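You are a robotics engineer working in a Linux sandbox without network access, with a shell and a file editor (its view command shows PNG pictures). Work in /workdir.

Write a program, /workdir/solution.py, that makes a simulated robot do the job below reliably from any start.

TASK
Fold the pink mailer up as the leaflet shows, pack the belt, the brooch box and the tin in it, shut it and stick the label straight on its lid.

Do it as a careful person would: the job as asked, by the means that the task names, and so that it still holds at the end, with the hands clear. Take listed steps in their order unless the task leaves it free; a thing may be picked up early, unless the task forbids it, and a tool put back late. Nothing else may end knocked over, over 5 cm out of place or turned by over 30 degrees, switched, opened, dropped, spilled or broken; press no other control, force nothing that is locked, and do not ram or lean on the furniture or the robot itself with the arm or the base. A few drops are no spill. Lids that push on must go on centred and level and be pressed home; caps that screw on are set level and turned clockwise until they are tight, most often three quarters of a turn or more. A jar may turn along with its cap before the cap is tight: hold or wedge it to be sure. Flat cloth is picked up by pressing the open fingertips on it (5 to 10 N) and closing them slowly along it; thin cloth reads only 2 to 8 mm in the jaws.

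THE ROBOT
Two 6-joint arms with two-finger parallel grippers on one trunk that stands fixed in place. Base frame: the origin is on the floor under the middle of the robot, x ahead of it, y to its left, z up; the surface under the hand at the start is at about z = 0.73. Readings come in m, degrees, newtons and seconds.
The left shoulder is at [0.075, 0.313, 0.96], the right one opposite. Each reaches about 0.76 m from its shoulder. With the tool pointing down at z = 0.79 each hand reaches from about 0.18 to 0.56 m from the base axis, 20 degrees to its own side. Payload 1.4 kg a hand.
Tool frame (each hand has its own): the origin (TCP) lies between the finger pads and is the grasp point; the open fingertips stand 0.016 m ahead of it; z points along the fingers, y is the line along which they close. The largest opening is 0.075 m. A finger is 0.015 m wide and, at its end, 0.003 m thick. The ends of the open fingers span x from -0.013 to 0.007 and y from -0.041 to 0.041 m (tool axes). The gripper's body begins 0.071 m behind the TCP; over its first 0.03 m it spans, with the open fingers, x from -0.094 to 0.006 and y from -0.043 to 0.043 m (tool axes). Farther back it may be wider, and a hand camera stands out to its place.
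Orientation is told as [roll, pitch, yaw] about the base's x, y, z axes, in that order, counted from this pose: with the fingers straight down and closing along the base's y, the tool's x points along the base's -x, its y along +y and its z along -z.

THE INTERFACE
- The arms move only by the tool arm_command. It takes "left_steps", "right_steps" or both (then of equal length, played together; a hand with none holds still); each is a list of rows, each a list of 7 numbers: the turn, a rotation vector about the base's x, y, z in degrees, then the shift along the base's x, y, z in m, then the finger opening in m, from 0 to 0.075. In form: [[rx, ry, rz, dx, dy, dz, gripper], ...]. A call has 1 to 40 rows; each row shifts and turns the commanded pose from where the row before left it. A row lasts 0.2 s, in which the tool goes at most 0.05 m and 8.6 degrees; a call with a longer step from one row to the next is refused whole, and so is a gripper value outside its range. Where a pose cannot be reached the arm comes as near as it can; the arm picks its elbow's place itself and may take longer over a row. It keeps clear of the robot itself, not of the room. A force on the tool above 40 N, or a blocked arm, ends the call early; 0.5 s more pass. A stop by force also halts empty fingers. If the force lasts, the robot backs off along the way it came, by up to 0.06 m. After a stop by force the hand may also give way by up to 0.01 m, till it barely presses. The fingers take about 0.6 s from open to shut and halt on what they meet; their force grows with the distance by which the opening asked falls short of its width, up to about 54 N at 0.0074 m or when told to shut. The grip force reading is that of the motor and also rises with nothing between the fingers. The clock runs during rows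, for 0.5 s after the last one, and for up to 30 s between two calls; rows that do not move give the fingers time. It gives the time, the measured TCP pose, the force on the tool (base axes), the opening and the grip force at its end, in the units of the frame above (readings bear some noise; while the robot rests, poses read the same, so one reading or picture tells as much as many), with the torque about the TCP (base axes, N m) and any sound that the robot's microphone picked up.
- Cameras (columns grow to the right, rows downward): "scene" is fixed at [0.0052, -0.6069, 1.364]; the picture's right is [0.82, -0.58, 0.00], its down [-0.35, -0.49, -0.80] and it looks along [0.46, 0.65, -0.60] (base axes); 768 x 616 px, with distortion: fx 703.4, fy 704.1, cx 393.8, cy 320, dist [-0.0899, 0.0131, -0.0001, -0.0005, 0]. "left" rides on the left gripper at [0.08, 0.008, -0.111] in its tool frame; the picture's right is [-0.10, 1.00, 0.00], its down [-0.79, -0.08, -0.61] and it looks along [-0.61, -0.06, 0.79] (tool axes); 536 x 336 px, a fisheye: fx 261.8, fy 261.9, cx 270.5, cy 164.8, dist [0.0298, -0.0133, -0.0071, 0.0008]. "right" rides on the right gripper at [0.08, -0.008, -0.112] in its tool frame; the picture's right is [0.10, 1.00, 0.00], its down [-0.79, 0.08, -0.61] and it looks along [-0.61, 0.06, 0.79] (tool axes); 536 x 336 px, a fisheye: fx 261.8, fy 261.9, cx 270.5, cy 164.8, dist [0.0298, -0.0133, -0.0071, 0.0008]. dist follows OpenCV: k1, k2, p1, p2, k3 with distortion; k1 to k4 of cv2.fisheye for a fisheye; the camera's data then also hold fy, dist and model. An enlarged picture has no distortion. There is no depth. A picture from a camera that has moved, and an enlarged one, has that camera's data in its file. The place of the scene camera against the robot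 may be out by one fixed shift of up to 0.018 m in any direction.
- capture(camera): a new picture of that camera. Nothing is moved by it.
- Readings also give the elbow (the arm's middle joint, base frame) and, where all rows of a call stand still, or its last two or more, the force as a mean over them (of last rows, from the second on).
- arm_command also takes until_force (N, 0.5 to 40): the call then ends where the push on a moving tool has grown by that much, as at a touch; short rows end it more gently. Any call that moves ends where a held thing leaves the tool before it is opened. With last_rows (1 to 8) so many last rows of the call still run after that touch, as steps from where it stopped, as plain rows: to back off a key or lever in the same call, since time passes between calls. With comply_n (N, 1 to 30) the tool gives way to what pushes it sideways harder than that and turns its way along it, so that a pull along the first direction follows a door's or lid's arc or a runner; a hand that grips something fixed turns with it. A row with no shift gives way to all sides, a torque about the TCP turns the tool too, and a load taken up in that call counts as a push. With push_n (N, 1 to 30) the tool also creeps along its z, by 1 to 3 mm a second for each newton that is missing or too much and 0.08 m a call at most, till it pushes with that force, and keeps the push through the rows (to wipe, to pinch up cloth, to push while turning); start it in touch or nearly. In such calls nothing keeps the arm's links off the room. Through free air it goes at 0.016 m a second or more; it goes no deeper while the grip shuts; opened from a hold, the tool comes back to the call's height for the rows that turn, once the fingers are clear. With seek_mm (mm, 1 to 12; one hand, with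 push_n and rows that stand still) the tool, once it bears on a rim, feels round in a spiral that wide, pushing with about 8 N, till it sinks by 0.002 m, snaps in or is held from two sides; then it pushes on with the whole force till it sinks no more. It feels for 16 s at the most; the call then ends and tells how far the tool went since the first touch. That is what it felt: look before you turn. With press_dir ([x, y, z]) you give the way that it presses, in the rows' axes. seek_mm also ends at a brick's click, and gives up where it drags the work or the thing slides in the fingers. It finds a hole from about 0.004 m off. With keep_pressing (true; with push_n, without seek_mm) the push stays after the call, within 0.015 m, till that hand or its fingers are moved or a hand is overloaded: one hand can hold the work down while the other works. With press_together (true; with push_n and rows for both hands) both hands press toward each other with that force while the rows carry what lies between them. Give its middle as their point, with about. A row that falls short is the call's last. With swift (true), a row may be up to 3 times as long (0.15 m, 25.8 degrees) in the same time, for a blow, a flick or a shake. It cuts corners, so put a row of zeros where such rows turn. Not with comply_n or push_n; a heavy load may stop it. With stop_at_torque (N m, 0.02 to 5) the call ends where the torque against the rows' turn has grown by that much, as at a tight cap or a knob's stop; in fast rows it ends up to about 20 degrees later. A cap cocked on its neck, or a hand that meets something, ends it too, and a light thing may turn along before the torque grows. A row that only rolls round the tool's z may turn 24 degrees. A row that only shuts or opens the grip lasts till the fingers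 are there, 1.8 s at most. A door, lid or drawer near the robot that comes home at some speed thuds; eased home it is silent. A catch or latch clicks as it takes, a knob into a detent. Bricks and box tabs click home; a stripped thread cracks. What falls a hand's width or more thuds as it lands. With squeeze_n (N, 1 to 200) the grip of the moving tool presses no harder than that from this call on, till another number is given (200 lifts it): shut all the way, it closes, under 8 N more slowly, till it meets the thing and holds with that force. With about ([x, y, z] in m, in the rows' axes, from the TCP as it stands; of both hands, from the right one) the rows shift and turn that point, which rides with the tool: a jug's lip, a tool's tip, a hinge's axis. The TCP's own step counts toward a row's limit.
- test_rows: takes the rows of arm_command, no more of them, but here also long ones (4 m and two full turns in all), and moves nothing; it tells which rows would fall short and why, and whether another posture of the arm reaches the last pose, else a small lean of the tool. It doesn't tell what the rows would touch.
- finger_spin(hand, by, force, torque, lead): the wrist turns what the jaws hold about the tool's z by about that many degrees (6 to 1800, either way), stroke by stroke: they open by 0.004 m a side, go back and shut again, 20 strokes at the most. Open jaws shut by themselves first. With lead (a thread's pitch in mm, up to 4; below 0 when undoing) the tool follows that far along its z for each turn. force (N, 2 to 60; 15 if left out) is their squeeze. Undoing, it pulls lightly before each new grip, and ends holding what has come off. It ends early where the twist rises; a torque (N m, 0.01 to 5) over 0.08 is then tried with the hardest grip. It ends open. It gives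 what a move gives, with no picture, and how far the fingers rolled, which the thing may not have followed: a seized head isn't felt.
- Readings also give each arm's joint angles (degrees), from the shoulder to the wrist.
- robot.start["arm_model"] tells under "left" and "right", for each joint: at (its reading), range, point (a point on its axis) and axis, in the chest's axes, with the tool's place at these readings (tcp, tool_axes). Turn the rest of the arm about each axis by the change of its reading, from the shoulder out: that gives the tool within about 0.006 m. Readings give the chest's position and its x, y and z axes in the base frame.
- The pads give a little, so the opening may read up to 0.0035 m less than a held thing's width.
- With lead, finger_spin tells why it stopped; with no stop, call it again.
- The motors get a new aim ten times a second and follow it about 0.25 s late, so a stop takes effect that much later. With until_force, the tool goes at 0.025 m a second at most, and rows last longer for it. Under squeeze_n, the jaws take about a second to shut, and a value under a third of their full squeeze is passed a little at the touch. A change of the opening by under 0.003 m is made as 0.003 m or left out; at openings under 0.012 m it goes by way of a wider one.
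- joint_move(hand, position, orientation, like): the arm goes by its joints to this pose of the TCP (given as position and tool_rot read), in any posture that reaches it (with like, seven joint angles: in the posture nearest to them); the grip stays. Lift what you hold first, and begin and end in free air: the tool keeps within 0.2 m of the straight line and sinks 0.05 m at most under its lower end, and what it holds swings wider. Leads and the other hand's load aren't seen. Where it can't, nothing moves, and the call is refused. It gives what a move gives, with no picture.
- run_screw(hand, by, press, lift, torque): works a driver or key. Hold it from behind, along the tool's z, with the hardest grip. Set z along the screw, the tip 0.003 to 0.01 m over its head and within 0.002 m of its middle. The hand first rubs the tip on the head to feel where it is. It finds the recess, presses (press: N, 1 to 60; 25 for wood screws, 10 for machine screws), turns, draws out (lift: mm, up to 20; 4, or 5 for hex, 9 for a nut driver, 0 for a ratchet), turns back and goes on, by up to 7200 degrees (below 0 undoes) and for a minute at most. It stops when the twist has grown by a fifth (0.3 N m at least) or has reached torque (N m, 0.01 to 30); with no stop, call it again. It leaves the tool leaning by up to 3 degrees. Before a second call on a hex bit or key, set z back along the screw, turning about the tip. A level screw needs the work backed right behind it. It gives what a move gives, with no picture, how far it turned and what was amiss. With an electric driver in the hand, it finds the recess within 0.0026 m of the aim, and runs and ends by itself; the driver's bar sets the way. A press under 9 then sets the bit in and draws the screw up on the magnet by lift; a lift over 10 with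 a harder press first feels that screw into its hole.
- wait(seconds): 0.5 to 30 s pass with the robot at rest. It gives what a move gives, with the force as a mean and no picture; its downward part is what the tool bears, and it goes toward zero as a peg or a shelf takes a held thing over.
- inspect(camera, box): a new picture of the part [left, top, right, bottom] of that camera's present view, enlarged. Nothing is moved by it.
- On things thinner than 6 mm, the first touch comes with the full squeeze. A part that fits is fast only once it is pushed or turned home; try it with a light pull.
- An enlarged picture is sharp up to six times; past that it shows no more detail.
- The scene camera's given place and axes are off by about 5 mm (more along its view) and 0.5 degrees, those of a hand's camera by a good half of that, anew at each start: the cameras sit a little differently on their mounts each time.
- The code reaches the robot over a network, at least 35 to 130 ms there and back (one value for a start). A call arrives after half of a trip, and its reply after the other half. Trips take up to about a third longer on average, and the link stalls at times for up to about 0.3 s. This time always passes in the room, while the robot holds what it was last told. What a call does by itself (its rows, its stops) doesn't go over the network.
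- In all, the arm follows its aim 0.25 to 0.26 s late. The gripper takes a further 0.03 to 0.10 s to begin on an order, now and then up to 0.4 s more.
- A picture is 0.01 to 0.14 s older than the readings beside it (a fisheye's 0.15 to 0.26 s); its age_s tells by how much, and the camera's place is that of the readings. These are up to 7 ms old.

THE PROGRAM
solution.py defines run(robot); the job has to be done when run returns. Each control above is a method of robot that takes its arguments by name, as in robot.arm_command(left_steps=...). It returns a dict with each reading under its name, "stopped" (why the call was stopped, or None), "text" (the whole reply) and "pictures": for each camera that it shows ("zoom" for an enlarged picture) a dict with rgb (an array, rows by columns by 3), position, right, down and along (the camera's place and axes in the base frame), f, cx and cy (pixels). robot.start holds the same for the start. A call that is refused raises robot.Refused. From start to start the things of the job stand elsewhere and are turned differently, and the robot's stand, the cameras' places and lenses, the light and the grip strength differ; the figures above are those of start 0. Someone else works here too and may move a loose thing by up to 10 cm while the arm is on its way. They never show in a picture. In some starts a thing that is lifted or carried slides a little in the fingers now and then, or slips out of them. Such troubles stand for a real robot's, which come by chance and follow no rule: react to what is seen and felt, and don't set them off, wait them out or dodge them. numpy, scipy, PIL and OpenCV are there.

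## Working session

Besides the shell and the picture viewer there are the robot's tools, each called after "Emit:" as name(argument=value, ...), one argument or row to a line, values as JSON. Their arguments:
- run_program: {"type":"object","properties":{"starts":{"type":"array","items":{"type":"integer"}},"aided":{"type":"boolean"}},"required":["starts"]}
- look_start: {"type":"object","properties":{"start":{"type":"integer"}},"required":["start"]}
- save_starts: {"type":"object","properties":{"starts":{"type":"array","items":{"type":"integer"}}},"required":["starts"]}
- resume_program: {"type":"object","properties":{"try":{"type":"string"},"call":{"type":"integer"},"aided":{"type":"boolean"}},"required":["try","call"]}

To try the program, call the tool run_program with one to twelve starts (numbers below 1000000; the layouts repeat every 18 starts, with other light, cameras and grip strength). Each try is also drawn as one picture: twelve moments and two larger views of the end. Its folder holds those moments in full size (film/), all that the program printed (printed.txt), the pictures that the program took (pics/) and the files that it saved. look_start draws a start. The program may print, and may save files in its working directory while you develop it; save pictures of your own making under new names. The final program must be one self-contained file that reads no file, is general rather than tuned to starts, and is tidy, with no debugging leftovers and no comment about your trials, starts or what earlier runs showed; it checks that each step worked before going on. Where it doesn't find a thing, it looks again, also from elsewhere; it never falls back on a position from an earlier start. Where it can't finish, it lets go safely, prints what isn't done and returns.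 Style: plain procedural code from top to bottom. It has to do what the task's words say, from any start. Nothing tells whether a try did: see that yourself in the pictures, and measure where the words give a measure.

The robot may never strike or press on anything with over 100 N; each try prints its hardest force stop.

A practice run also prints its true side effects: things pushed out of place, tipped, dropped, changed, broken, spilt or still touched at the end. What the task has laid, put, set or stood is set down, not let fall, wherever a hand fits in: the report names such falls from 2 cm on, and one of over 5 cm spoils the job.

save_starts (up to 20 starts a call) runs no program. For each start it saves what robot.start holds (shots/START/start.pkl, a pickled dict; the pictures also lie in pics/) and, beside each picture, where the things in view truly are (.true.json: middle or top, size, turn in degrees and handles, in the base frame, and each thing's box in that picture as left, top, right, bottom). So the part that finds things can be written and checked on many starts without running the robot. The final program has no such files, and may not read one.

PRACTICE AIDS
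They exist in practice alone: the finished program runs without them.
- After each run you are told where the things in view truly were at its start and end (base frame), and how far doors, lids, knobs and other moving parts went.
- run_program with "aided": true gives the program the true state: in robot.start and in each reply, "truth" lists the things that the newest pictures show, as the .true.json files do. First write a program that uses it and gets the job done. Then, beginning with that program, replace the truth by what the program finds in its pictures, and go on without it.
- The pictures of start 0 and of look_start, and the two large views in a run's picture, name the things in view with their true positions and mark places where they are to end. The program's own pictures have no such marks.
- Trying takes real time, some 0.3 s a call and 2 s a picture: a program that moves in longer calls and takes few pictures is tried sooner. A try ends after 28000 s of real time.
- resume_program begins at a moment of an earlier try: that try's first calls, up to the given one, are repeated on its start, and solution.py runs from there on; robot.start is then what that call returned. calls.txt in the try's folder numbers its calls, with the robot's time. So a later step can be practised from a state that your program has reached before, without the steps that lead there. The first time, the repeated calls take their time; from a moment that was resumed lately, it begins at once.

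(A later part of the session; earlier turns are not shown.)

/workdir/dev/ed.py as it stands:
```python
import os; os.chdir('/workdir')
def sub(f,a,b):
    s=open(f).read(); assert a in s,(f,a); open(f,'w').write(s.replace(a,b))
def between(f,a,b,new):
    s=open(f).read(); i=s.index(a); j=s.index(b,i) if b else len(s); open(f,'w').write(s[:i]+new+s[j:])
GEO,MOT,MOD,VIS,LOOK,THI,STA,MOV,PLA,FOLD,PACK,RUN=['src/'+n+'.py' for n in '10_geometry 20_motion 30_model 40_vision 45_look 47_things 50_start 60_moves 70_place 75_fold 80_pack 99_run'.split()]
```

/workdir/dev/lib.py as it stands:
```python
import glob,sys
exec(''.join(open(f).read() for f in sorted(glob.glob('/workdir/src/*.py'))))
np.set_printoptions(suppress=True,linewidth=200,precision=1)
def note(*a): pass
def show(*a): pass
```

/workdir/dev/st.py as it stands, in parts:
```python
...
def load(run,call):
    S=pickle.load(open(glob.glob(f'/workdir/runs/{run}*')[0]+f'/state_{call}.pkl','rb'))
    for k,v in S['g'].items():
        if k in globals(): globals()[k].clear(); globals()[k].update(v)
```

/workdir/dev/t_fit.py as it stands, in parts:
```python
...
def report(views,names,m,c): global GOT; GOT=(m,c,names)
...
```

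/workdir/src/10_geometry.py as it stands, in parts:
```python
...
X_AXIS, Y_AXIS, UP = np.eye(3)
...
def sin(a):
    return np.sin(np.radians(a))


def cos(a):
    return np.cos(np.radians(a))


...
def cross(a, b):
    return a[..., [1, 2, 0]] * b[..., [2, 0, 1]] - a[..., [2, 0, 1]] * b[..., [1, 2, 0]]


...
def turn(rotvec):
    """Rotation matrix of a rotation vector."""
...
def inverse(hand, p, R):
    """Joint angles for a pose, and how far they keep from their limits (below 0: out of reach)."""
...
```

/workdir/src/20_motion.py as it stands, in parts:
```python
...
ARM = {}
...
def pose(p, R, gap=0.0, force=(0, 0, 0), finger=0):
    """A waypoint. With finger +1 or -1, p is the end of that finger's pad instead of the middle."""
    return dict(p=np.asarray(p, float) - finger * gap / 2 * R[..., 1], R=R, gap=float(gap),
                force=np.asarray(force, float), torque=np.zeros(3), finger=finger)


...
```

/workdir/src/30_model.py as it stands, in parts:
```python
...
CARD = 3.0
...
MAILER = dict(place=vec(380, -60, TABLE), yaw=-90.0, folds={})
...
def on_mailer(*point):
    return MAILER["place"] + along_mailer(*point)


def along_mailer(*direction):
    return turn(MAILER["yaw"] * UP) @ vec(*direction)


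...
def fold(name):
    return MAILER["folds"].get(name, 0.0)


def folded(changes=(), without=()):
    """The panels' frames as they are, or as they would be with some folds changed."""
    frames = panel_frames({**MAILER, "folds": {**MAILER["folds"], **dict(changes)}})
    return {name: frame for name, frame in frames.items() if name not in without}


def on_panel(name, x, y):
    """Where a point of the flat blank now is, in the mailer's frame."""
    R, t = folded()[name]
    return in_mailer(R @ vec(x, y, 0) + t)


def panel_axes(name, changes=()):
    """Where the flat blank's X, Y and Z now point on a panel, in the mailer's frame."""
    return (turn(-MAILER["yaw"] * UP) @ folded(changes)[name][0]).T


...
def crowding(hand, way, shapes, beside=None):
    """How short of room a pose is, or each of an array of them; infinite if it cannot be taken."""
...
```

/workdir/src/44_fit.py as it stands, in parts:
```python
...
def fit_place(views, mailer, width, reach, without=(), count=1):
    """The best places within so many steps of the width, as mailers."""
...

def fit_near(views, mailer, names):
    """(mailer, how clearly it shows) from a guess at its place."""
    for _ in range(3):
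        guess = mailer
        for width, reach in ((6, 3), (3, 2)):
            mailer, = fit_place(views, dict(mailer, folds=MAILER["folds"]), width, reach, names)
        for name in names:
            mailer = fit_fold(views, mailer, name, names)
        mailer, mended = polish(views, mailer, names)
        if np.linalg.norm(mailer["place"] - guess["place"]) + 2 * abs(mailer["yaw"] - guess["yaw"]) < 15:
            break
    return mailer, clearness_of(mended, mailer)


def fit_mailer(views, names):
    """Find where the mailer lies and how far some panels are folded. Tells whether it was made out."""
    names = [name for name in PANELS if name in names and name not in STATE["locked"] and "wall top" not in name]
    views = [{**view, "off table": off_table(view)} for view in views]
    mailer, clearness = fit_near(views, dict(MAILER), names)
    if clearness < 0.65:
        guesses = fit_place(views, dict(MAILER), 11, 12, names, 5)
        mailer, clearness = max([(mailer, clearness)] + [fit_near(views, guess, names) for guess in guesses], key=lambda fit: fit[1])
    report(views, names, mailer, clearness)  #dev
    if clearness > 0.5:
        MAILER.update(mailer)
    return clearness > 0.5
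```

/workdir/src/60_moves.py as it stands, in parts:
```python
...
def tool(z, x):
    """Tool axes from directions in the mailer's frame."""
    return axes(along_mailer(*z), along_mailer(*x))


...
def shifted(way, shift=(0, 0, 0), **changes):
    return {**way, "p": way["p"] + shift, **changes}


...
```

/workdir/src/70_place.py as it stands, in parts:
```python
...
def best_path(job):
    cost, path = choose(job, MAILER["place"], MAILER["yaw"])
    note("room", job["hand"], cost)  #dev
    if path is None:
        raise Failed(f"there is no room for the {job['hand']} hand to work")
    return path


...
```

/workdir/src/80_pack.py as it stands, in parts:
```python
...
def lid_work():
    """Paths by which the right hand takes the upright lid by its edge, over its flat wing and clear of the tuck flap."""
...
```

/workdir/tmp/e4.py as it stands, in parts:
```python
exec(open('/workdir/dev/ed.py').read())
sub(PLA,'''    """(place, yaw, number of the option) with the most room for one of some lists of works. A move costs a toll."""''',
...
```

View /workdir/tmp/b.png

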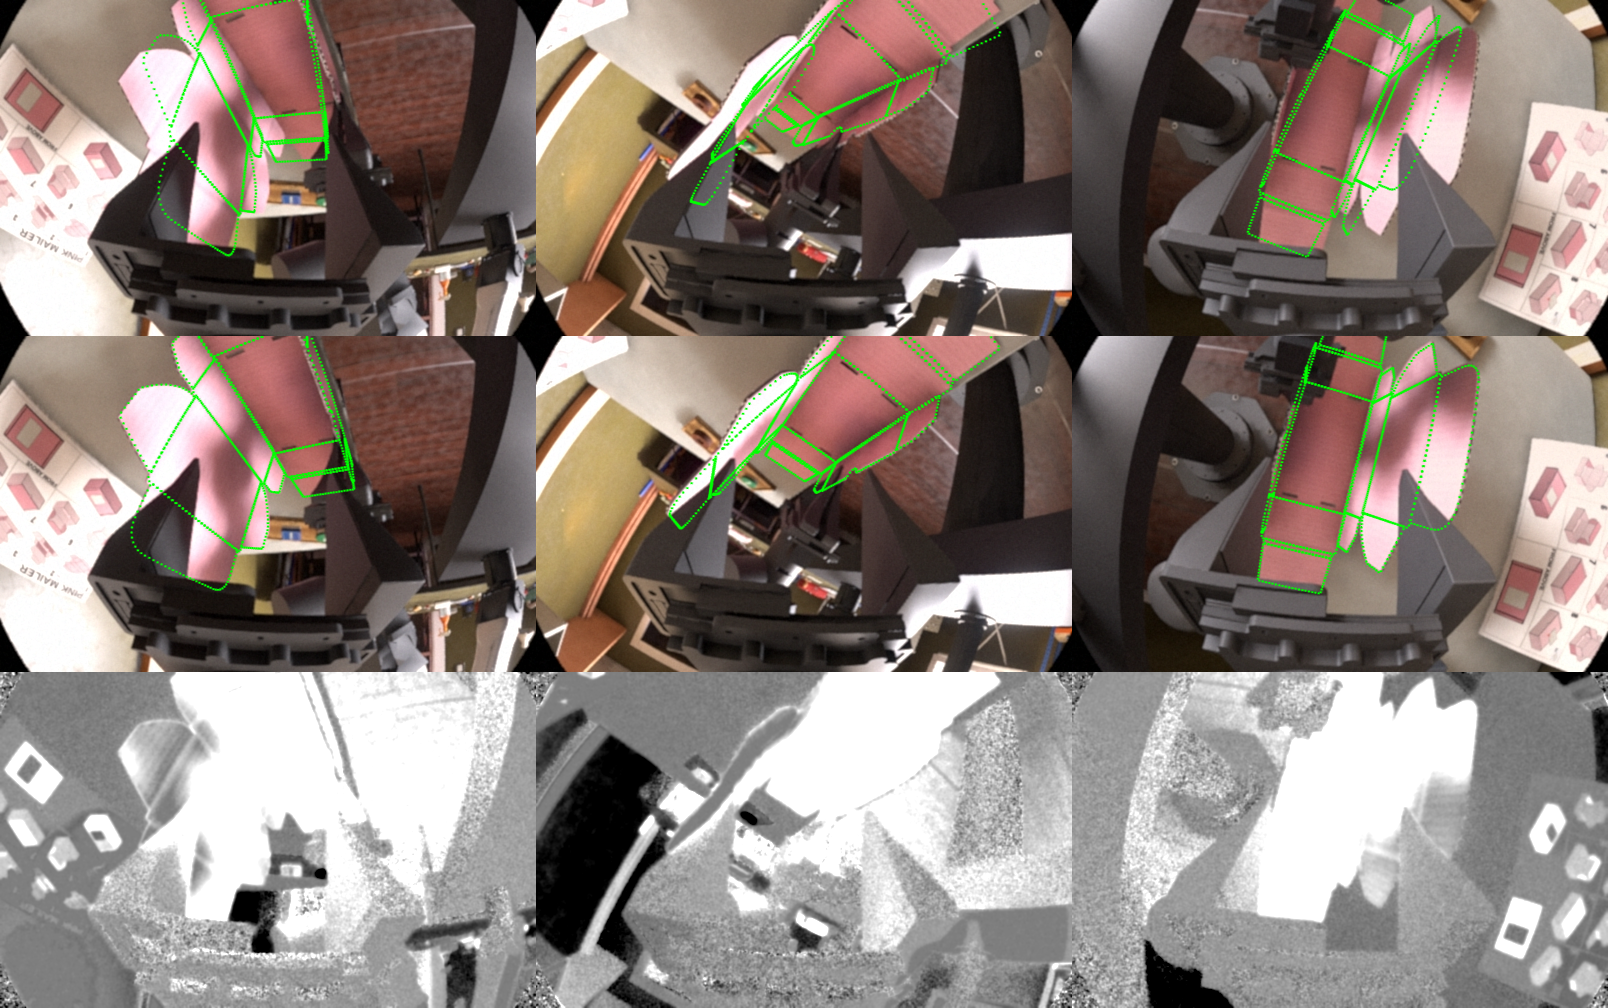

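```bash
cd /workdir; export OMP_NUM_THREADS=1 OPENBLAS_NUM_THREADS=1; python3 - <<'E'
exec(open('/workdir/dev/ed.py').read()); FIT='src/44_fit.py'
sub(FIT,'''def fit_near(views, mailer, names):
    """(mailer, how clearly it shows) from a guess at its place."""''','''def fit_near(views, mailer, names, doubtful):
    """(mailer, how clearly it shows) from a guess at its place, which is found without the doubtful panels."""''')
sub(FIT,"width, reach, names)\n        for name in names:","width, reach, doubtful)\n        for name in names:")
between(FIT,'    mailer, clearness = fit_near(views, dict(MAILER), names)','    report(views','''    fits = [fit_near(views, dict(MAILER), names, names)]
    if fits[0][1] < 0.8:
        fits.append(fit_near(views, dict(MAILER), names, ()))
    if max(clearness for _, clearness in fits) < 0.68:
        fits += [fit_near(views, guess, names, names) for guess in fit_place(views, dict(MAILER), 11, 12, names, 5)]
    mailer, clearness = max(fits, key=lambda fit: fit[1])
''')
E
python3 dev/t_fit.py 092_73_0514; cat src/70_place.py; grep -n "STIFFNESS\|JOINT_LOW\|JOINT_HIGH" src/10_geometry.py; cat dev/st.py
```

```text
092_73_0514 3 c=0.85 d=1.1,-0.6,0.4 tilt=0 t=1.3 bw:82>79/80


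# ---------------------------------------------------------------- bringing the mailer to where the hands have room

BEST_PLACE, BEST_YAW = vec(360, -15), -90.0
BASE_CORNERS = [(-70, -56, 0), (70, -56, 0)]


def outline_points():
    return np.vstack([PANELS[name]["cuts"][::3, :2] @ R[:, :2].T + t for name, (R, t) in folded().items()])


def can_slide(outline, place, yaw):
    """Whether the mailer can go straight to a place without brushing anything."""
    places = [(MAILER["place"] + t * (place - MAILER["place"]), MAILER["yaw"] + t * (yaw - MAILER["yaw"])) for t in np.linspace(0, 1, 9)]
    points = np.array([p + outline @ turn(a * UP).T for p, a in places])
    rooms = (box_gaps(points, [box]).min(1) for box in ROOM.values())
    return all(room.min() > min(room[0] - 2, 10) and room[-1] > min(room[0] - 1, 14) for room in rooms)


def work(hand, paths, holds=(), shapes=(), tolls=0.0):
    """A hand, the paths that it may choose from, and the poses in which the other hand could hold the mailer meanwhile.

    Paths that come close to the card in one of some shapes cost a toll.
    """
    paths = list(paths)
    ways = stacked([stacked(path if len(path) < 5 else path[:3] + path[4::3] + path[-1:]) for path in paths])
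    tolls = tolls + np.zeros(len(paths))
    for frames in shapes:
        tolls += (np.maximum(CARD_ROOM - card_gaps(arm_balls(hand, ways), frames), 0) ** 2).sum(2).max(1)
    order = np.argsort(tolls, kind="stable")
    return dict(hand=hand, paths=[paths[i] for i in order], ways=some(ways, order), holds=holds and stacked(holds), tolls=tolls[order])


def presses(hand, spot, force):
    return [pose(on_mailer(*(*spot, CARD)[:3]), slanted(tilt, 90 + SIDE[hand] * heading, roll), 0, -force * UP)
            for tilt in (12, 34) for heading in (30, 80, 130, 180) for roll in (-60, 0, 60, 180)]


def some(ways, which):
    return {key: value[which] for key, value in ways.items()}


def choose(job, place, yaw, limit=np.inf):
    """How short of room the hands would be at a work if the mailer lay at a place, and by which path."""
    hand, ways, best = job["hand"], carried(job["ways"], place, yaw), (limit, None)
    reached = np.flatnonzero(inverse(hand, ways["p"], ways["R"])[1].min(1) > 3)
    for first in range(0, len(reached), 12):
        batch = reached[first:first + 12]
        for cost, i in zip(crowding(hand, some(ways, batch), [], []).max(1) + job["tolls"][batch], batch):
            if job["holds"] and cost < best[0] - 10:
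                cost += crowding(other(hand), carried(job["holds"], place, yaw), [], [some(ways, (i, k)) for k in (1, -3, -1)]).min()
            if cost < best[0] - 10:
                best = (cost, job["paths"][i])
            if best[0] < 15 + job["tolls"][i]:
                return best
    return best


def best_path(job):
    cost, path = choose(job, MAILER["place"], MAILER["yaw"])
    note("room", job["hand"], cost)  #dev
    if path is None:
        raise Failed(f"there is no room for the {job['hand']} hand to work")
    return path


def find_place(options, supported=BASE_CORNERS, toll=0.0):
    """(place, yaw, number of the option) with the most room for one of some lists of works. A move costs a toll.

    If no such place can be reached in one move, it is the best place on the way.
    """
    outline, here = in_mailer(outline_points()), vec(*MAILER["place"][:2], MAILER["yaw"])
    spots = np.stack(np.meshgrid(np.arange(270, 481, 8), np.arange(-210, 151, 15), np.arange(-130, -49, 8)), -1).reshape(-1, 3)
    spots = np.vstack([here, spots])
    costs = (((spots - (*BEST_PLACE, BEST_YAW)) / (10, 25, 4)) ** 2).sum(1) + 0.05 * np.linalg.norm(spots - here, axis=1)
    costs[1:] += toll + 200 * STATE["drags"]
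    least, best = 1500.0 + 200 * STATE["drags"], None
    for i in np.argsort(costs):
        if costs[i] >= least:
            break
        place, yaw = vec(*spots[i, :2], MAILER["place"][2]), float(spots[i, 2])
        if (place + supported @ turn(yaw * UP).T)[:, 0].min() > STATE["table edge"] + 6 * (i > 0) and can_slide(outline, place, yaw):
            if best is None and np.abs(spots[i] - here).max() > 15:
                best = (place, yaw, 0)
            for number, works in enumerate(options):
                cost = costs[i] + 30 * number
                for job in works:
                    cost += choose(job, place, yaw, least - cost + 1)[0] if cost < least else 0
                if cost < least:
                    least, best = cost, (place, yaw, number)
    if best is None:
        raise Failed("there is no place where the hands have room")
    note("place", least, *best)  #dev
    return best


def is_here(place, yaw):
    return np.linalg.norm(place - MAILER["place"]) < 1 and abs(yaw - MAILER["yaw"]) < 1


def slide(hand, place, yaw):
    """Move the mailer by a wall that the hand has pinched."""
    way = slack(ARM[hand]["aim"])
    goal = carried(way, place, yaw)
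    move({hand: [way, slack(way, 2), slack(goal, 2), goal]}, speed=10, spin=3)
    ARM[hand]["way_out"] = [carried(w, place, yaw) for w in ARM[hand]["way_out"]]
    MAILER.update(place=place, yaw=yaw)


def front_pinches(hand, place, yaw, angle=90.0):
    """Paths onto the front wall from the hand's own side, each with its pose at the place where the mailer is to go."""
    s, lean = SIDE[hand], turn((angle - 90) * along_mailer(-1, 0, 0))
    for tilt in (38, 30, 22, 46):
        for x in (38, 30):
            way = pose(on_mailer(s * x, -54 - 34.5 * cos(angle), 36 * sin(angle)), lean @ slanted(tilt, 90 + 90 * s), 32)
            yield [shifted(way, 45 * UP), way, carried(shifted(way, force=-10 * UP), place, yaw)]


def front_holds(hands=HANDS):
    return [work(hand, front_pinches(hand, MAILER["place"], MAILER["yaw"], 80)) for hand in hands]


def hands_for_front():
    """The hands that have room to take the front wall where it now is."""
    return [job["hand"] for job in front_holds(HANDS[::-1]) if choose(job, MAILER["place"], MAILER["yaw"], 900)[1]]


def front_grip(hands, place, yaw):
    """(hand, path) to pinch the front wall by and take it to a place. The path is None if no hand has room."""
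    lid = [{name: frame for name, frame in folded().items() if "lid" in name or name == "tuck"}]
    plans = [(*least_crowded(hand, (path for path in front_pinches(hand, place, yaw, fold("front wall"))
                                    if crowding(hand, stacked(path[:2]), lid, []).max() < 500), [], []), hand) for hand in hands]
    _, path, hand = min(plans, key=lambda plan: plan[0])
    note("room", hand, _)  #dev
    return hand, path


def hold_front(hands, place, yaw):
    """Pinch the front wall with the hand that has most room, set it upright and slide the mailer to a place."""
    hand, path = front_grip(hands, place, yaw)
    if path is None:
        raise Failed("there is no room to take hold of the front wall")
    go_home(other(hand))
    pinch(hand, path[:2])
    set_front_upright(hand)
    slide(hand, place, yaw)
    return hand


def make_room(works, toll=80.0):
    """Slide the mailer by its front wall if it lies badly for some works, and a hand can. Tells whether it did."""
    place, yaw, _ = find_place([works + front_holds([hand]) for hand in hands_for_front()] or [works], toll=toll)
    if is_here(place, yaw) or front_grip(HANDS, place, yaw)[1] is None:
        return False
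    hold_front(HANDS, place, yaw)
    return True


def set_front_upright(hand, angle=90.0):
    way, upright = ARM[hand]["aim"], turn((fold("front wall") - angle) * along_mailer(1, 0, 0))
    crease = on_mailer(0, -54, CARD / 2)
    move({hand: dict(way, p=crease + upright @ (way["p"] - crease), R=upright @ way["R"])}, spin=3, rest=0)
    MAILER["folds"]["front wall"] = 90.0


def drag(place, yaw, spreads=(170, 135, 195, 105), height=CARD):
    """Press the shut fingers of both hands on the card, far apart, and move the mailer."""
    force = 6.0
    choices = {hand: [way for x in spreads for way in presses(hand, (SIDE[hand] * x, 0, height), force)] for hand in HANDS}

    def stroke(way):
        goal = carried(way, place, yaw)
        rub = force * (0.5 * unit(goal["p"] - way["p"] + 1e-6) - UP)
        return [way, dict(way, force=rub), dict(goal, force=rub)]

    def costs(hand, beside):
        ways = stroke(stacked(choices[hand]))
        return np.linspace(0, 30, len(choices[hand])) + sum(
            crowding(hand, way, [folded()] * (i == 0), [stroke(theirs)[i] for theirs in beside]) for i, way in enumerate(ways))

    alone = costs("left", [])
    lefts = np.argsort(alone)[:12]
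    pairs = np.array([alone[i] + costs("right", [choices["left"][i]]) for i in lefts])
    note("room both", pairs.min())  #dev
    if np.isinf(pairs.min()):
        raise Failed("there is no room to move the mailer")
    i, k = np.unravel_index(pairs.argmin(), pairs.shape)
    paths = {"left": stroke(choices["left"][lefts[i]]), "right": stroke(choices["right"][k])}
    STATE["drags"] += 1
    for hand, path in paths.items():
        press_on(hand, path[0], force)
    move(paths, speed=6, spin=2, push=2)
    closeup(); show("left", "dragged"); show("right", "dragged")  #dev
    ends = {hand: slack(dict(path[-1], p=vec(*true_pose(hand)[0][:2], path[-1]["p"][2]))) for hand, path in paths.items()}
    move({hand: [dict(end, force=-force * UP), end, slack(end, 25)] for hand, end in ends.items()}, push=2, speed=8, rest=0)
    for hand in HANDS:
        ARM[hand]["way_out"] = []
    MAILER.update(place=place, yaw=yaw)
107:JOINT_LOW = vec(-148, -88, ELBOW_BEND, -88, 2, -118)
108:JOINT_HIGH = vec(173, 118, 175, 88, 178, 118)
109:STIFFNESS = vec(80, 80, 80, 10, 10, 10) * np.pi / 180      # N m a degree
154:    return q, np.concatenate([q - JOINT_LOW, JOINT_HIGH - q, UPPER_ARM + FOREARM - span], -1).min(-1)
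import pickle,glob
exec(open('/workdir/dev/lib.py').read()); exec(open('/workdir/dev/explain.py').read())
def load(run,call):
    S=pickle.load(open(glob.glob(f'/workdir/runs/{run}*')[0]+f'/state_{call}.pkl','rb'))
    for k,v in S['g'].items():
        if k in globals(): globals()[k].clear(); globals()[k].update(v)
```

```bash
cd /workdir; export OMP_NUM_THREADS=1 OPENBLAS_NUM_THREADS=1; cat > tmp/tk.py <<'E'
exec(open('/workdir/dev/st.py').read())
def tuck_path(x, r, slant, flip, angles):
    across, along, face = panel_axes("tuck")
    z = sin(slant) * across - cos(slant) * along
    way = pose(on_mailer(*on_panel("tuck", x, 218.5 + r)), tool(z, flip * cross(z, face)), CARD)
    hinge, axis = on_mailer(*on_panel("tuck", 0, 218.5)), along_mailer(*across)
    return [dict(way, p=hinge + T @ (way["p"] - hinge), R=T @ way["R"]) for T in (turn((a - fold("tuck")) * axis) for a in angles)]
for run,call in (('092_start66',1204),('092_start75',1305)):
    load(run,call); print(run,MAILER['place'],MAILER['yaw'])
    ARM['right']['aim']=shifted(best_path(lid_work())[-1],gap=3,force=-10*UP)
    A=list(range(0,124,15))
    for x in (-45,):
      for slant in (-30,0,15,30,45,60,75,90,105):
        for flip in (1,-1):
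            P=tuck_path(x,22,slant,flip,A)
            c=[crowding('left',w,[folded({'tuck':a},('tuck',))]) for a,w in zip(A,P)]
            m=[inverse('left',w['p'],w['R'])[1] for w in P]
            print(x,slant,flip,np.array(c).round(0),np.array(m).round(0))
E
python3 tmp/tk.py
```

```text
092_start66 [367.8 -27.4 730.7] -82.82908848180143
-45 -30 1 [inf inf inf inf inf inf inf inf inf] [-69. -41. -21. -11.  -5. -17. -69. -72. -62.]
-45 -30 -1 [inf inf inf inf inf inf inf inf inf] [-35. -35. -45. -57. -52. -27. -38. -74. -89.]
-45 0 1 [ inf   0.   0.   0.   0.   0. 403.  inf  inf] [ -6.  20.  38.  49.  35.  22.   7. -42. -58.]
-45 0 -1 [inf inf inf inf inf inf inf inf inf] [-12. -17. -19. -20. -16.  -3.  -9. -55. -71.]
-45 15 1 [ 0.  0.  0.  0.  0.  0. inf inf inf] [ 19.  39.  57.  59.  47.  37.  -3. -37. -54.]
-45 15 -1 [inf inf inf inf inf 13. inf inf inf] [ -8. -10. -11.  -8.  -2.  10. -18. -49. -65.]
-45 30 1 [ 0.  0.  0.  0.  0.  0. inf inf inf] [ 38.  56.  59.  45.  34.  24. -12. -39. -53.]
-45 30 -1 [ inf  inf  inf  inf 158. 108.  inf  inf  inf] [ -6.  -6.  -5.  -1.   6.  11. -22. -46. -60.]
-45 45 1 [  0.   0.   0.   0.   0. 126.  inf  inf  inf] [ 52.  61.  47.  35.  25.  11. -19. -41. -53.]
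-45 45 -1 [ inf  inf  inf 365.  16.  inf  inf  inf  inf] [ -7.  -5.  -2.   3.  10.   4. -21. -40. -52.]
-45 60 1 [ 0.  0.  0.  0.  0. inf inf inf inf] [ 39.  47.  38.  28.  21.   2. -22. -39. -49.]
-45 60 -1 [ inf  inf  inf 379. 203.  inf  inf  inf  inf] [-13.  -9.  -3.   4.  11.   3. -14. -29. -40.]
-45 75 1 [ 0.  0.  0.  0. 37. inf inf inf inf] [ 27.  33.  33.  26.  13.  -4. -20. -32. -40.]
-45 75 -1 [inf inf inf inf inf inf inf inf inf] [-30. -20. -11.  -1.   8.   3.  -6. -15. -23.]
-45 90 1 [ 70. 202.  inf  inf  inf  inf  inf  inf  inf] [ 12.   9.   6.   1.  -4.  -9. -14. -17. -18.]
-45 90 -1 [inf inf inf inf inf inf inf inf inf] [-61. -48. -33. -18.  -3.   1.   2.   3.   4.]
-45 105 1 [inf inf inf inf inf inf inf inf inf] [-39. -43. -47. -48. -44. -32.  -6.  -8. -36.]
-45 105 -1 [ inf  inf  inf  inf  inf  inf  inf  inf 564.] [-43. -43. -54. -57. -41. -23.   5.   6.  10.]
092_start75 [390.1  -1.1 730.6] -90.8079475348697
-45 -30 1 [ inf  inf  inf  inf  inf 289.  inf  inf  inf] [-64. -28.  -4.  16.  25.  12.  -0. -61. -62.]
-45 -30 -1 [inf inf inf inf inf inf inf inf inf] [-31. -20. -28. -35. -41. -46.  -6. -80. -83.]
-45 0 1 [inf  0.  0.  0.  0.  0. inf inf inf] [-14.  21.  44.  56.  45.  35.   3. -34. -52.]
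-45 0 -1 [inf inf inf inf inf 20. inf inf inf] [  0.  -2.  -4.  -3.   2.  11. -11. -46. -63.]
-45 15 1 [ 8.  0.  0.  0.  0.  0. inf inf inf] [ 11.  36.  59.  56.  42.  32.  -6. -36. -52.]
-45 15 -1 [324.  inf  inf 291.  51.   0.  inf  inf  inf] [  5.   4.   4.   6.  10.  17. -17. -44. -59.]
-45 30 1 [ 0.  0.  0.  0.  0.  0. inf inf inf] [ 26.  49.  58.  46.  32.  21. -14. -39. -53.]
-45 30 -1 [118. 148. 109.  28.   0.   0.  inf  inf  inf] [  8.   8.   9.  11.  15.  15. -16. -40. -54.]
-45 45 1 [ 0.  0.  0.  0.  0. 21. inf inf inf] [ 40.  53.  54.  39.  27.  13. -18. -39. -52.]
-45 45 -1 [59. 54. 19.  0.  0. 17. inf inf inf] [ 10.  10.  11.  14.  18.  13. -12. -32. -46.]
-45 60 1 [  0.   0.   0.   0.   0. 205.  inf  inf  inf] [ 31.  36.  41.  36.  27.   9. -16. -35. -46.]
-45 60 -1 [147. 101. 116. 157. 203. 296.  inf  inf  inf] [  8.   9.  11.  14.  18.  15.  -4. -21. -34.]
-45 75 1 [  0.   0.   0.   0.   0. 347.  inf  inf  inf] [ 17.  20.  23.  26.  26.   7. -11. -25. -35.]
-45 75 -1 [inf inf inf inf inf inf inf inf inf] [ -5.  -1.   4.  10.  15.  17.   4.  -8. -19.]
-45 90 1 [ 77.  60.  46. 196.  inf  inf  inf  inf  inf] [ 8.  8.  9.  9.  4. -0. -4. -7. -8.]
-45 90 -1 [inf inf inf inf inf inf inf inf inf] [-60. -49. -34. -19.  -4.   8.   8.   8.   8.]
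-45 105 1 [inf inf inf inf inf inf inf inf inf] [-49. -59. -70. -81. -90. -71. -41.  -3.  -7.]
-45 105 -1 [ inf  inf  inf  inf  inf  inf  inf  inf 567.] [-49. -53. -58. -63. -70. -80. -76. -22.   5.]
```

```bash
cd /workdir; for rs in 089_start55 089_start58 089_start60 089_start51 092_start68 092_start70; do a=$(grep "===== 8" runs/$rs/log.txt | cut -d' ' -f1); awk -v a=$a '$1>=a' runs/$rs/log.txt | awk '/ lag /{t="?"; for(i=1;i<=NF;i++) if($i ~ /^t=/) t=$i; printf "%s/%s/%s/%s ", $3,$5,$7,t} / tuck l aim/{print "|"} /LOOK/{for(i=1;i<=NF;i++) if($i ~ /^t[=:]/) printf "[%s] ",$i} /wing l aim/{exit}' | cut -c1-330; echo; echo; done; diff old/src_088/60_moves.py src/60_moves.py | grep -A12 "def fold_flap" | head -30; grep -n '"tuck", (-30' old/src_088/80_pack.py; sed -n '/^def fold_flap/,$p' old/src_088/60_moves.py | head -24
```

```text
[t:3] -11/45/0.0/t=16 2/44/-0.7/t=17 10/42/-0.6/t=22 4/43/0.4/t=31 5/39/0.7/t=48 15/33/1.2/t=53 8/36/2.7/t=64 -22/62/3.0/t=112 -12/60/0.6/t=116 -6/59/-0.7/t=124 |
[t:56] [t=56] -6/43/0.0/? 3/43/-0.7/? 1/42/-0.3/? 1/42/-0.1/? 1/41/-0.0/? 1/43/0.2/? 1/42/0.4/? 1/44/0.6/? -1/40/0.9/t=56 0/41/0.6/t=56 1/40/0.7/t=56 -2/39/0.8/t=56 


[t:3] [t=1] -12/46/0.0/t=21 0/45/-0.7/t=24 -2/45/-0.7/t=43 9/37/-0.7/t=47 23/28/0.2/t=47 5/37/2.9/t=68 -6/39/3.0/t=97 -14/50/2.1/t=117 -8/50/0.2/t=125 |
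[t:73] [t=70] -5/43/0.0/t=70 4/42/-0.5/t=70 1/39/-0.0/t=70 -0/43/0.2/? -0/40/0.1/? 2/42/0.0/? -3/43/0.7/t=70 2/42/-0.2/t=70 -4/42/0.3/t=70 3/42/-0.3/t=70 -1/41/0.1/t=70 


[t:3] [t=1] -14/45/0.0/t=20 -2/43/-0.7/t=24 6/35/-0.7/t=27 19/29/-0.2/t=27 -2/38/1.8/t=50 -14/47/1.6/t=84 -5/46/-0.0/t=90 -3/47/-0.7/t=104 0/46/-0.7/t=117 |
[t:68] [t=65] -7/42/0.0/? 5/40/-0.7/? -1/40/-0.0/? 0/41/-0.2/? -0/42/-0.1/? 3/42/-0.2/? 1/41/0.5/? -2/42/0.7/t=65 -3/42/0.2/t=65 3/43/-0.5/t=65 2/43/0.0/t=65 -2/41/0.3/t=65 


[t:3] [t=1] -10/44/0.0/t=18 3/43/-0.7/t=18 10/42/-0.5/t=24 20/29/0.4/t=25 15/30/2.2/t=28 14/31/3.0/t=29 28/24/3.0/t=25 35/12/3.0/t=16 -54/8/3.0/t=13 -53/11/-0.7/t=14 |
[t:17] [t=12] [t:13] [t:24] [t=12] 1/45/0.0/t=26 13/43/0.1/t=28 8/43/1.0/t=32 12/40/1.6/t=43 3/42/2.5/t=53 -6/43/2.7/t=80 -5/41/2.2/t=96 -10/50/1.7/t=113 -8/51/0.3/t=125 |
[t:72] [t=70] -5/42/0.0/? 4/39/-0.7/? -0/40/-0.1/? -3/41/-0.2/? -1/40/-0.6/? 1/41/-0.7/? -0/44/-0.4/? -1/41/-0.5/t=70 2/44/-0.7/t=70 2/45/-0.2/t=70 -3/43/0.1/t=70 


[t:3] [t=1] -14/46/0.0/t=21 -3/46/-0.7/t=23 -7/46/-0.7/t=28 -16/47/-0.7/t=43 -35/67/-0.7/t=28 -21/50/-0.7/t=25 -10/48/-0.7/t=24 -9/48/-0.7/t=21 -4/45/-0.7/t=16 -2/42/-0.7/t=7 |
[t:22] [t=18] [t:19] [t:22] [t=18] -28/57/0.0/t=60 -44/70/-0.7/t=27 -19/48/-0.7/t=23 -13/48/-0.7/t=22 -12/47/-0.7/t=21 -6/46/-0.7/t=17 -4/46/-0.7/t=11 |
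[t:22] [t=20] [t:22] [t:23] [t=20] -29/55/0.0/t=63 -37/56/-0.7/t=76 -13/54/-0.7/t=75 5/39/-0.7/t=73 10/36/-0.3/t=80 2/42/0.9/t=88 -10/47/1.1/t=112 -5/48/-0.2/t=121 |
[t:71] [t=68] -8/45/0.0/? 1/43/-0.7/? 1/41/-0.5/? 1/41/-0.4/? 5/42/-0.3/? 2/44/0.5/? 1/43/1.0/? -1/42/1.2/t=68 0/41/1.0/t=68 -1/40/1.1/t=68 -0/40/0.8/t=68 -1/40/0.8/t=68 


[t:3] -13/43/0.0/t=23 -2/43/-0.7/t=24 -8/44/-0.7/t=32 -22/50/-0.7/t=51 -27/51/-0.7/t=59 -28/52/-0.7/t=64 -21/51/-0.7/t=63 -6/49/-0.7/t=63 4/46/-0.7/t=68 2/46/-0.3/t=85 1/41/-0.1/t=101 -4/39/0.0/t=120 |
[t:71] [t=67] -6/42/0.0/t=67 5/40/-0.7/? -4/44/-0.1/? 2/39/-0.4/? 2/38/-0.1/? -1/39/0.2/? -0/42/-0.0/? -3/40/-0.2/? -1/42/-0.7/t=67 1/44/-0.7/t=67 3/44/-0.5/t=67 -1/41/0.1/t=67 


< def fold_flap(hand, name, spot, top, forces, reach=42):
<     """Fold a flap over with the shut fingers, while the other hand holds the mailer. The spot is on its crease."""
---
> def fold_flap(hand, name, spot, top, forces, reach=42, surges=()):
>     """Fold a flap over with the shut fingers, while the other hand holds the mailer. The spot is on its crease.
> 
>     At a stiff crease the fingers go on slowly, with surges of so many newtons, till it gives.
>     """
175c189
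<         force = share * (np.interp(angle, (55, 90), forces) if start < 20 else forces[1])
---
>         force = share * (np.interp(angle, (42, 70), forces) if start < 40 else forces[1])
186c200,203
<     follow(hand, path[3:], on_mailer(*hinge), along_mailer(*cross(out, face)))
---
>     first = 3 + np.abs(angles - 36).argmin()
194:        fold_flap("left", "tuck", (-30, 218.5), 122, (6, 3), 45)
def fold_flap(hand, name, spot, top, forces, reach=42):
    """Fold a flap over with the shut fingers, while the other hand holds the mailer. The spot is on its crease."""
    start, hinge, frame = fold(name), on_panel(name, *spot), panel_axes(name, {name: 0})
    out, face = PANELS[name]["out"] @ frame, frame[2]

    def at(angle, r=reach, away=0.0, share=1.0, rise=0.0):
        push = -sin(angle) * out + cos(angle) * face
        point = hinge + r * (cos(angle) * out + sin(angle) * face) - (CARD / 2 + away) * push + rise * UP
        force = share * (np.interp(angle, (55, 90), forces) if start < 20 else forces[1])
        return knot(point, push, {name: angle}, force * push, only=POINTING @ push > -0.5, panel=name)

    angles = np.linspace(start, top, int((top - start) / 15) + 2)[1:]
    path = plan(hand, [at(start, reach + 26, 14, 0, 20), at(start, away=12, share=0), at(start, share=0),
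                       *(at(angle) for angle in angles)])
    grip = ARM[other(hand)]["aim"]
    enter(hand, path)
    move({hand: path[1]}, speed=10)
    settle(hand)
    move({hand: path[2]}, speed=6, rest=0)
    follow(hand, path[3:], on_mailer(*hinge), along_mailer(*cross(out, face)))
    pause(2)
    closeup(); show(hand, name)  #dev
    rest = MAILER["folds"][name] = 0.6 * (top - 9)
    back = [slack(way) for way, angle in zip(path[2:], (start, *angles)) if angle > rest - 28][::-1]
```

```bash
cd /workdir; for s in 64 72 73; do a=$(grep "===== 6" runs/092_start$s/log.txt | cut -d' ' -f1); awk -v a=$a '$1>a+60' runs/092_start$s/log.txt | grep "LOOK 6" | cut -c1-210; done; grep -h "LOOK 6.*low:" runs/08*_start*/log.txt runs/07[4-9]*_start*/log.txt | grep "liw:" | cut -c1-200 | head -8; wc -l tmp/f_all.txt
```

```text
1011 LOOK 6 c=0.91 moved -16.5,10.1,3.7 row:45 riw:35 | err -0.1,0.7,0.6 !riw:35/2 !rwt:35/67 | M[354 -40 731] -88 t0 lwt=89 rbe=85 rfe=90 riw=2 rlw=-1 row=44 rwt=67
1210 LOOK 6 c=0.93 moved 1.9,-5.1,0.0 row:37 riw:26 | err 0.7,-6.9,0.4 | M[388  95 731] -84 t0 fw=91 lbe=90 lfe=90 liw=90 low=90 lwt=89 l=-1
1411 LOOK 6 c=0.92 moved 2.0,2.3,-0.7 row:35 riw:27 | err 1.3,-5.7,0.4 | M[393  94 731] -84 t0 lbe=90 lfe=90 liw=91 low=90 lwt=88 l=-1
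1608 LOOK 6 c=0.92 moved 3.0,1.5,0.1 row:35 riw:27 | err 0.9,-5.8,1.3 | M[398  93 731] -85 t0 lbe=90 lfe=90 liw=91 low=90 lwt=88
987 LOOK 6 c=0.85 moved -14.2,-1.9,-3.4 row:47 riw:30 | err 1.3,2.3,0.5 !rwt:30/58 !riw:30/2 | M[352  25 731] -91 t0 lfe=90 liw=90 low=90 lwt=89 riw=2 rlw=-1 rwt=58
1196 LOOK 6 c=0.86 moved 1.7,-7.6,-0.5 row:6 riw:86 | err 1.4,-4.8,0.4 !rfe:90/98 !rwt:86/113 !riw:86/70 | M[357   9 731] -88 t0 lfe=90 lwt=89 rfe=98 riw=70 rlw=-1 row=10 rwt=113
1389 LOOK 6 c=0.84 moved 1.9,1.8,0.2 row:6 riw:85 | err 2.2,-4.7,0.2 !rfe:90/99 !rwt:85/113 !riw:85/69 | M[362  12 731] -88 t0 lfe=90 lwt=89 rfe=99 riw=69 rlw=-1 row=9 rwt=113
1588 LOOK 6 c=0.85 moved -0.5,-1.3,-0.5 row:6 riw:89 | err 1.7,-5.2,0.4 !rfe:90/98 !rwt:89/113 !riw:89/70 | M[364  14 731] -88 t0 lfe=90 lwt=89 rfe=98 riw=70 rlw=-1 row=9 rwt=113
1058 LOOK 6 c=0.61 moved 66.4,-26.2,-14.6 row:53 riw:21 | err 7.1,-20.4,-14.0 !riw:21/11 !rwt:21/42 !row:53/43 | M[366 -82 731] -91 t0 fw=88 l=-1 rbe=90 rfe=90 riw=11 row=43 rwt=42
1103 LOOK 6 c=0.80 moved -49.5,4.4,9.7 row:46 riw:25 | err 2.3,-2.2,0.7 !riw:25/11 !rwt:25/42 | M[365 -40 731] -96 t0 lwt=88 rbe=90 rfe=90 riw=11 row=42 rwt=42
1302 LOOK 6 c=0.72 moved 1.1,-3.0,-0.3 row:47 riw:17 | err 1.1,-5.3,-0.6 !riw:17/10 !rwt:17/38 !row:47/38 | M[367 -37 731] -90 t0 lwt=88 rbe=92 rfe=87 riw=10 row=38 rwt=38
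1503 LOOK 6 c=0.71 moved -1.9,-0.8,-0.8 row:48 riw:17 | err 1.3,-4.9,-0.6 !riw:17/10 !rwt:17/37 !row:48/39 | M[369 -37 731] -91 t0 lwt=88 rbe=91 rfe=87 riw=10 row=39 rwt=37
919 LOOK 6 c=0.94 moved 0.2,2.8,0.4 bw:86 low:87 | err 0.2,-1.9,-0.3 !lwt:90/81 !liw:90/98 | M[386  20 731] -91 t0 lfe=90 liw=98 llw=1 low=90 lwt=81 riw=1 rwt=1
1055 LOOK 6 c=0.86 moved -1.2,-1.7,0.9 bw:78 lbe:32 low:51 liw:57 | err -0.0,-0.8,0.3 !liw:57/66 !lwt:57/48 !lbe:32/87 | M[365  37 731] -92 t0 lbe=87 lfe=86 liw=66 llw=-1 low=51 lwt=48
1156 LOOK 6 c=0.86 moved -0.1,1.5,-0.3 bw:74 lbe:81 low:51 liw:56 | err -0.1,-0.4,0.4 !liw:56/64 !lwt:56/48 | M[363  35 731] -92 t0 lbe=85 lfe=92 liw=64 llw=-1 low=52 lwt=48
1481 LOOK 6 c=0.80 moved 5.1,7.7,8.2 bw:78 lbe:104 low:13 liw:48 | err -0.6,-0.8,-0.1 !liw:48/55 !lfe:93/73 !lbe:104/81 | M[373  31 731] -84 t0 lbe=81 lfe=73 liw=55 llw=-2 low=12 lwt=42 rwt=1
1784 LOOK 6 c=0.89 moved 1.4,11.1,3.3 bw:78 lbe:85 low:13 liw:46 | err -1.3,-0.3,0.9 !liw:46/53 !lfe:96/73 | M[386  34 731] -82 t0 lbe=86 lfe=73 liw=53 llw=-1 low=12 lwt=41 riw=1 rwt=1
2079 LOOK 6 c=0.88 moved -0.1,11.0,3.0 bw:78 lbe:85 low:11 liw:48 | err -0.4,-0.8,0.2 !lfe:106/82 !lwt:48/41 | M[399  42 731] -79 t0 lbe=87 lfe=82 liw=53 llw=-1 low=12 lwt=41 riw=1
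893 LOOK 6 c=0.95 moved -1.2,5.3,-0.6 bw:89 low:87 | err 0.2,-2.5,0.8 !liw:90/96 !lwt:90/83 !rlw:0/-10 | M[390  12 731] -94 t0 lfe=90 liw=96 low=90 lwt=83 riw=1 rlw=-10 rwt=1
935 LOOK 6 c=0.97 moved 0.2,2.9,1.0 bw:80 lbe:84 low:1 liw:-1 | err -0.3,-1.4,0.6 | M[383  59 731] -91 t0 lbe=85 lfe=94
144 tmp/f_all.txt
```

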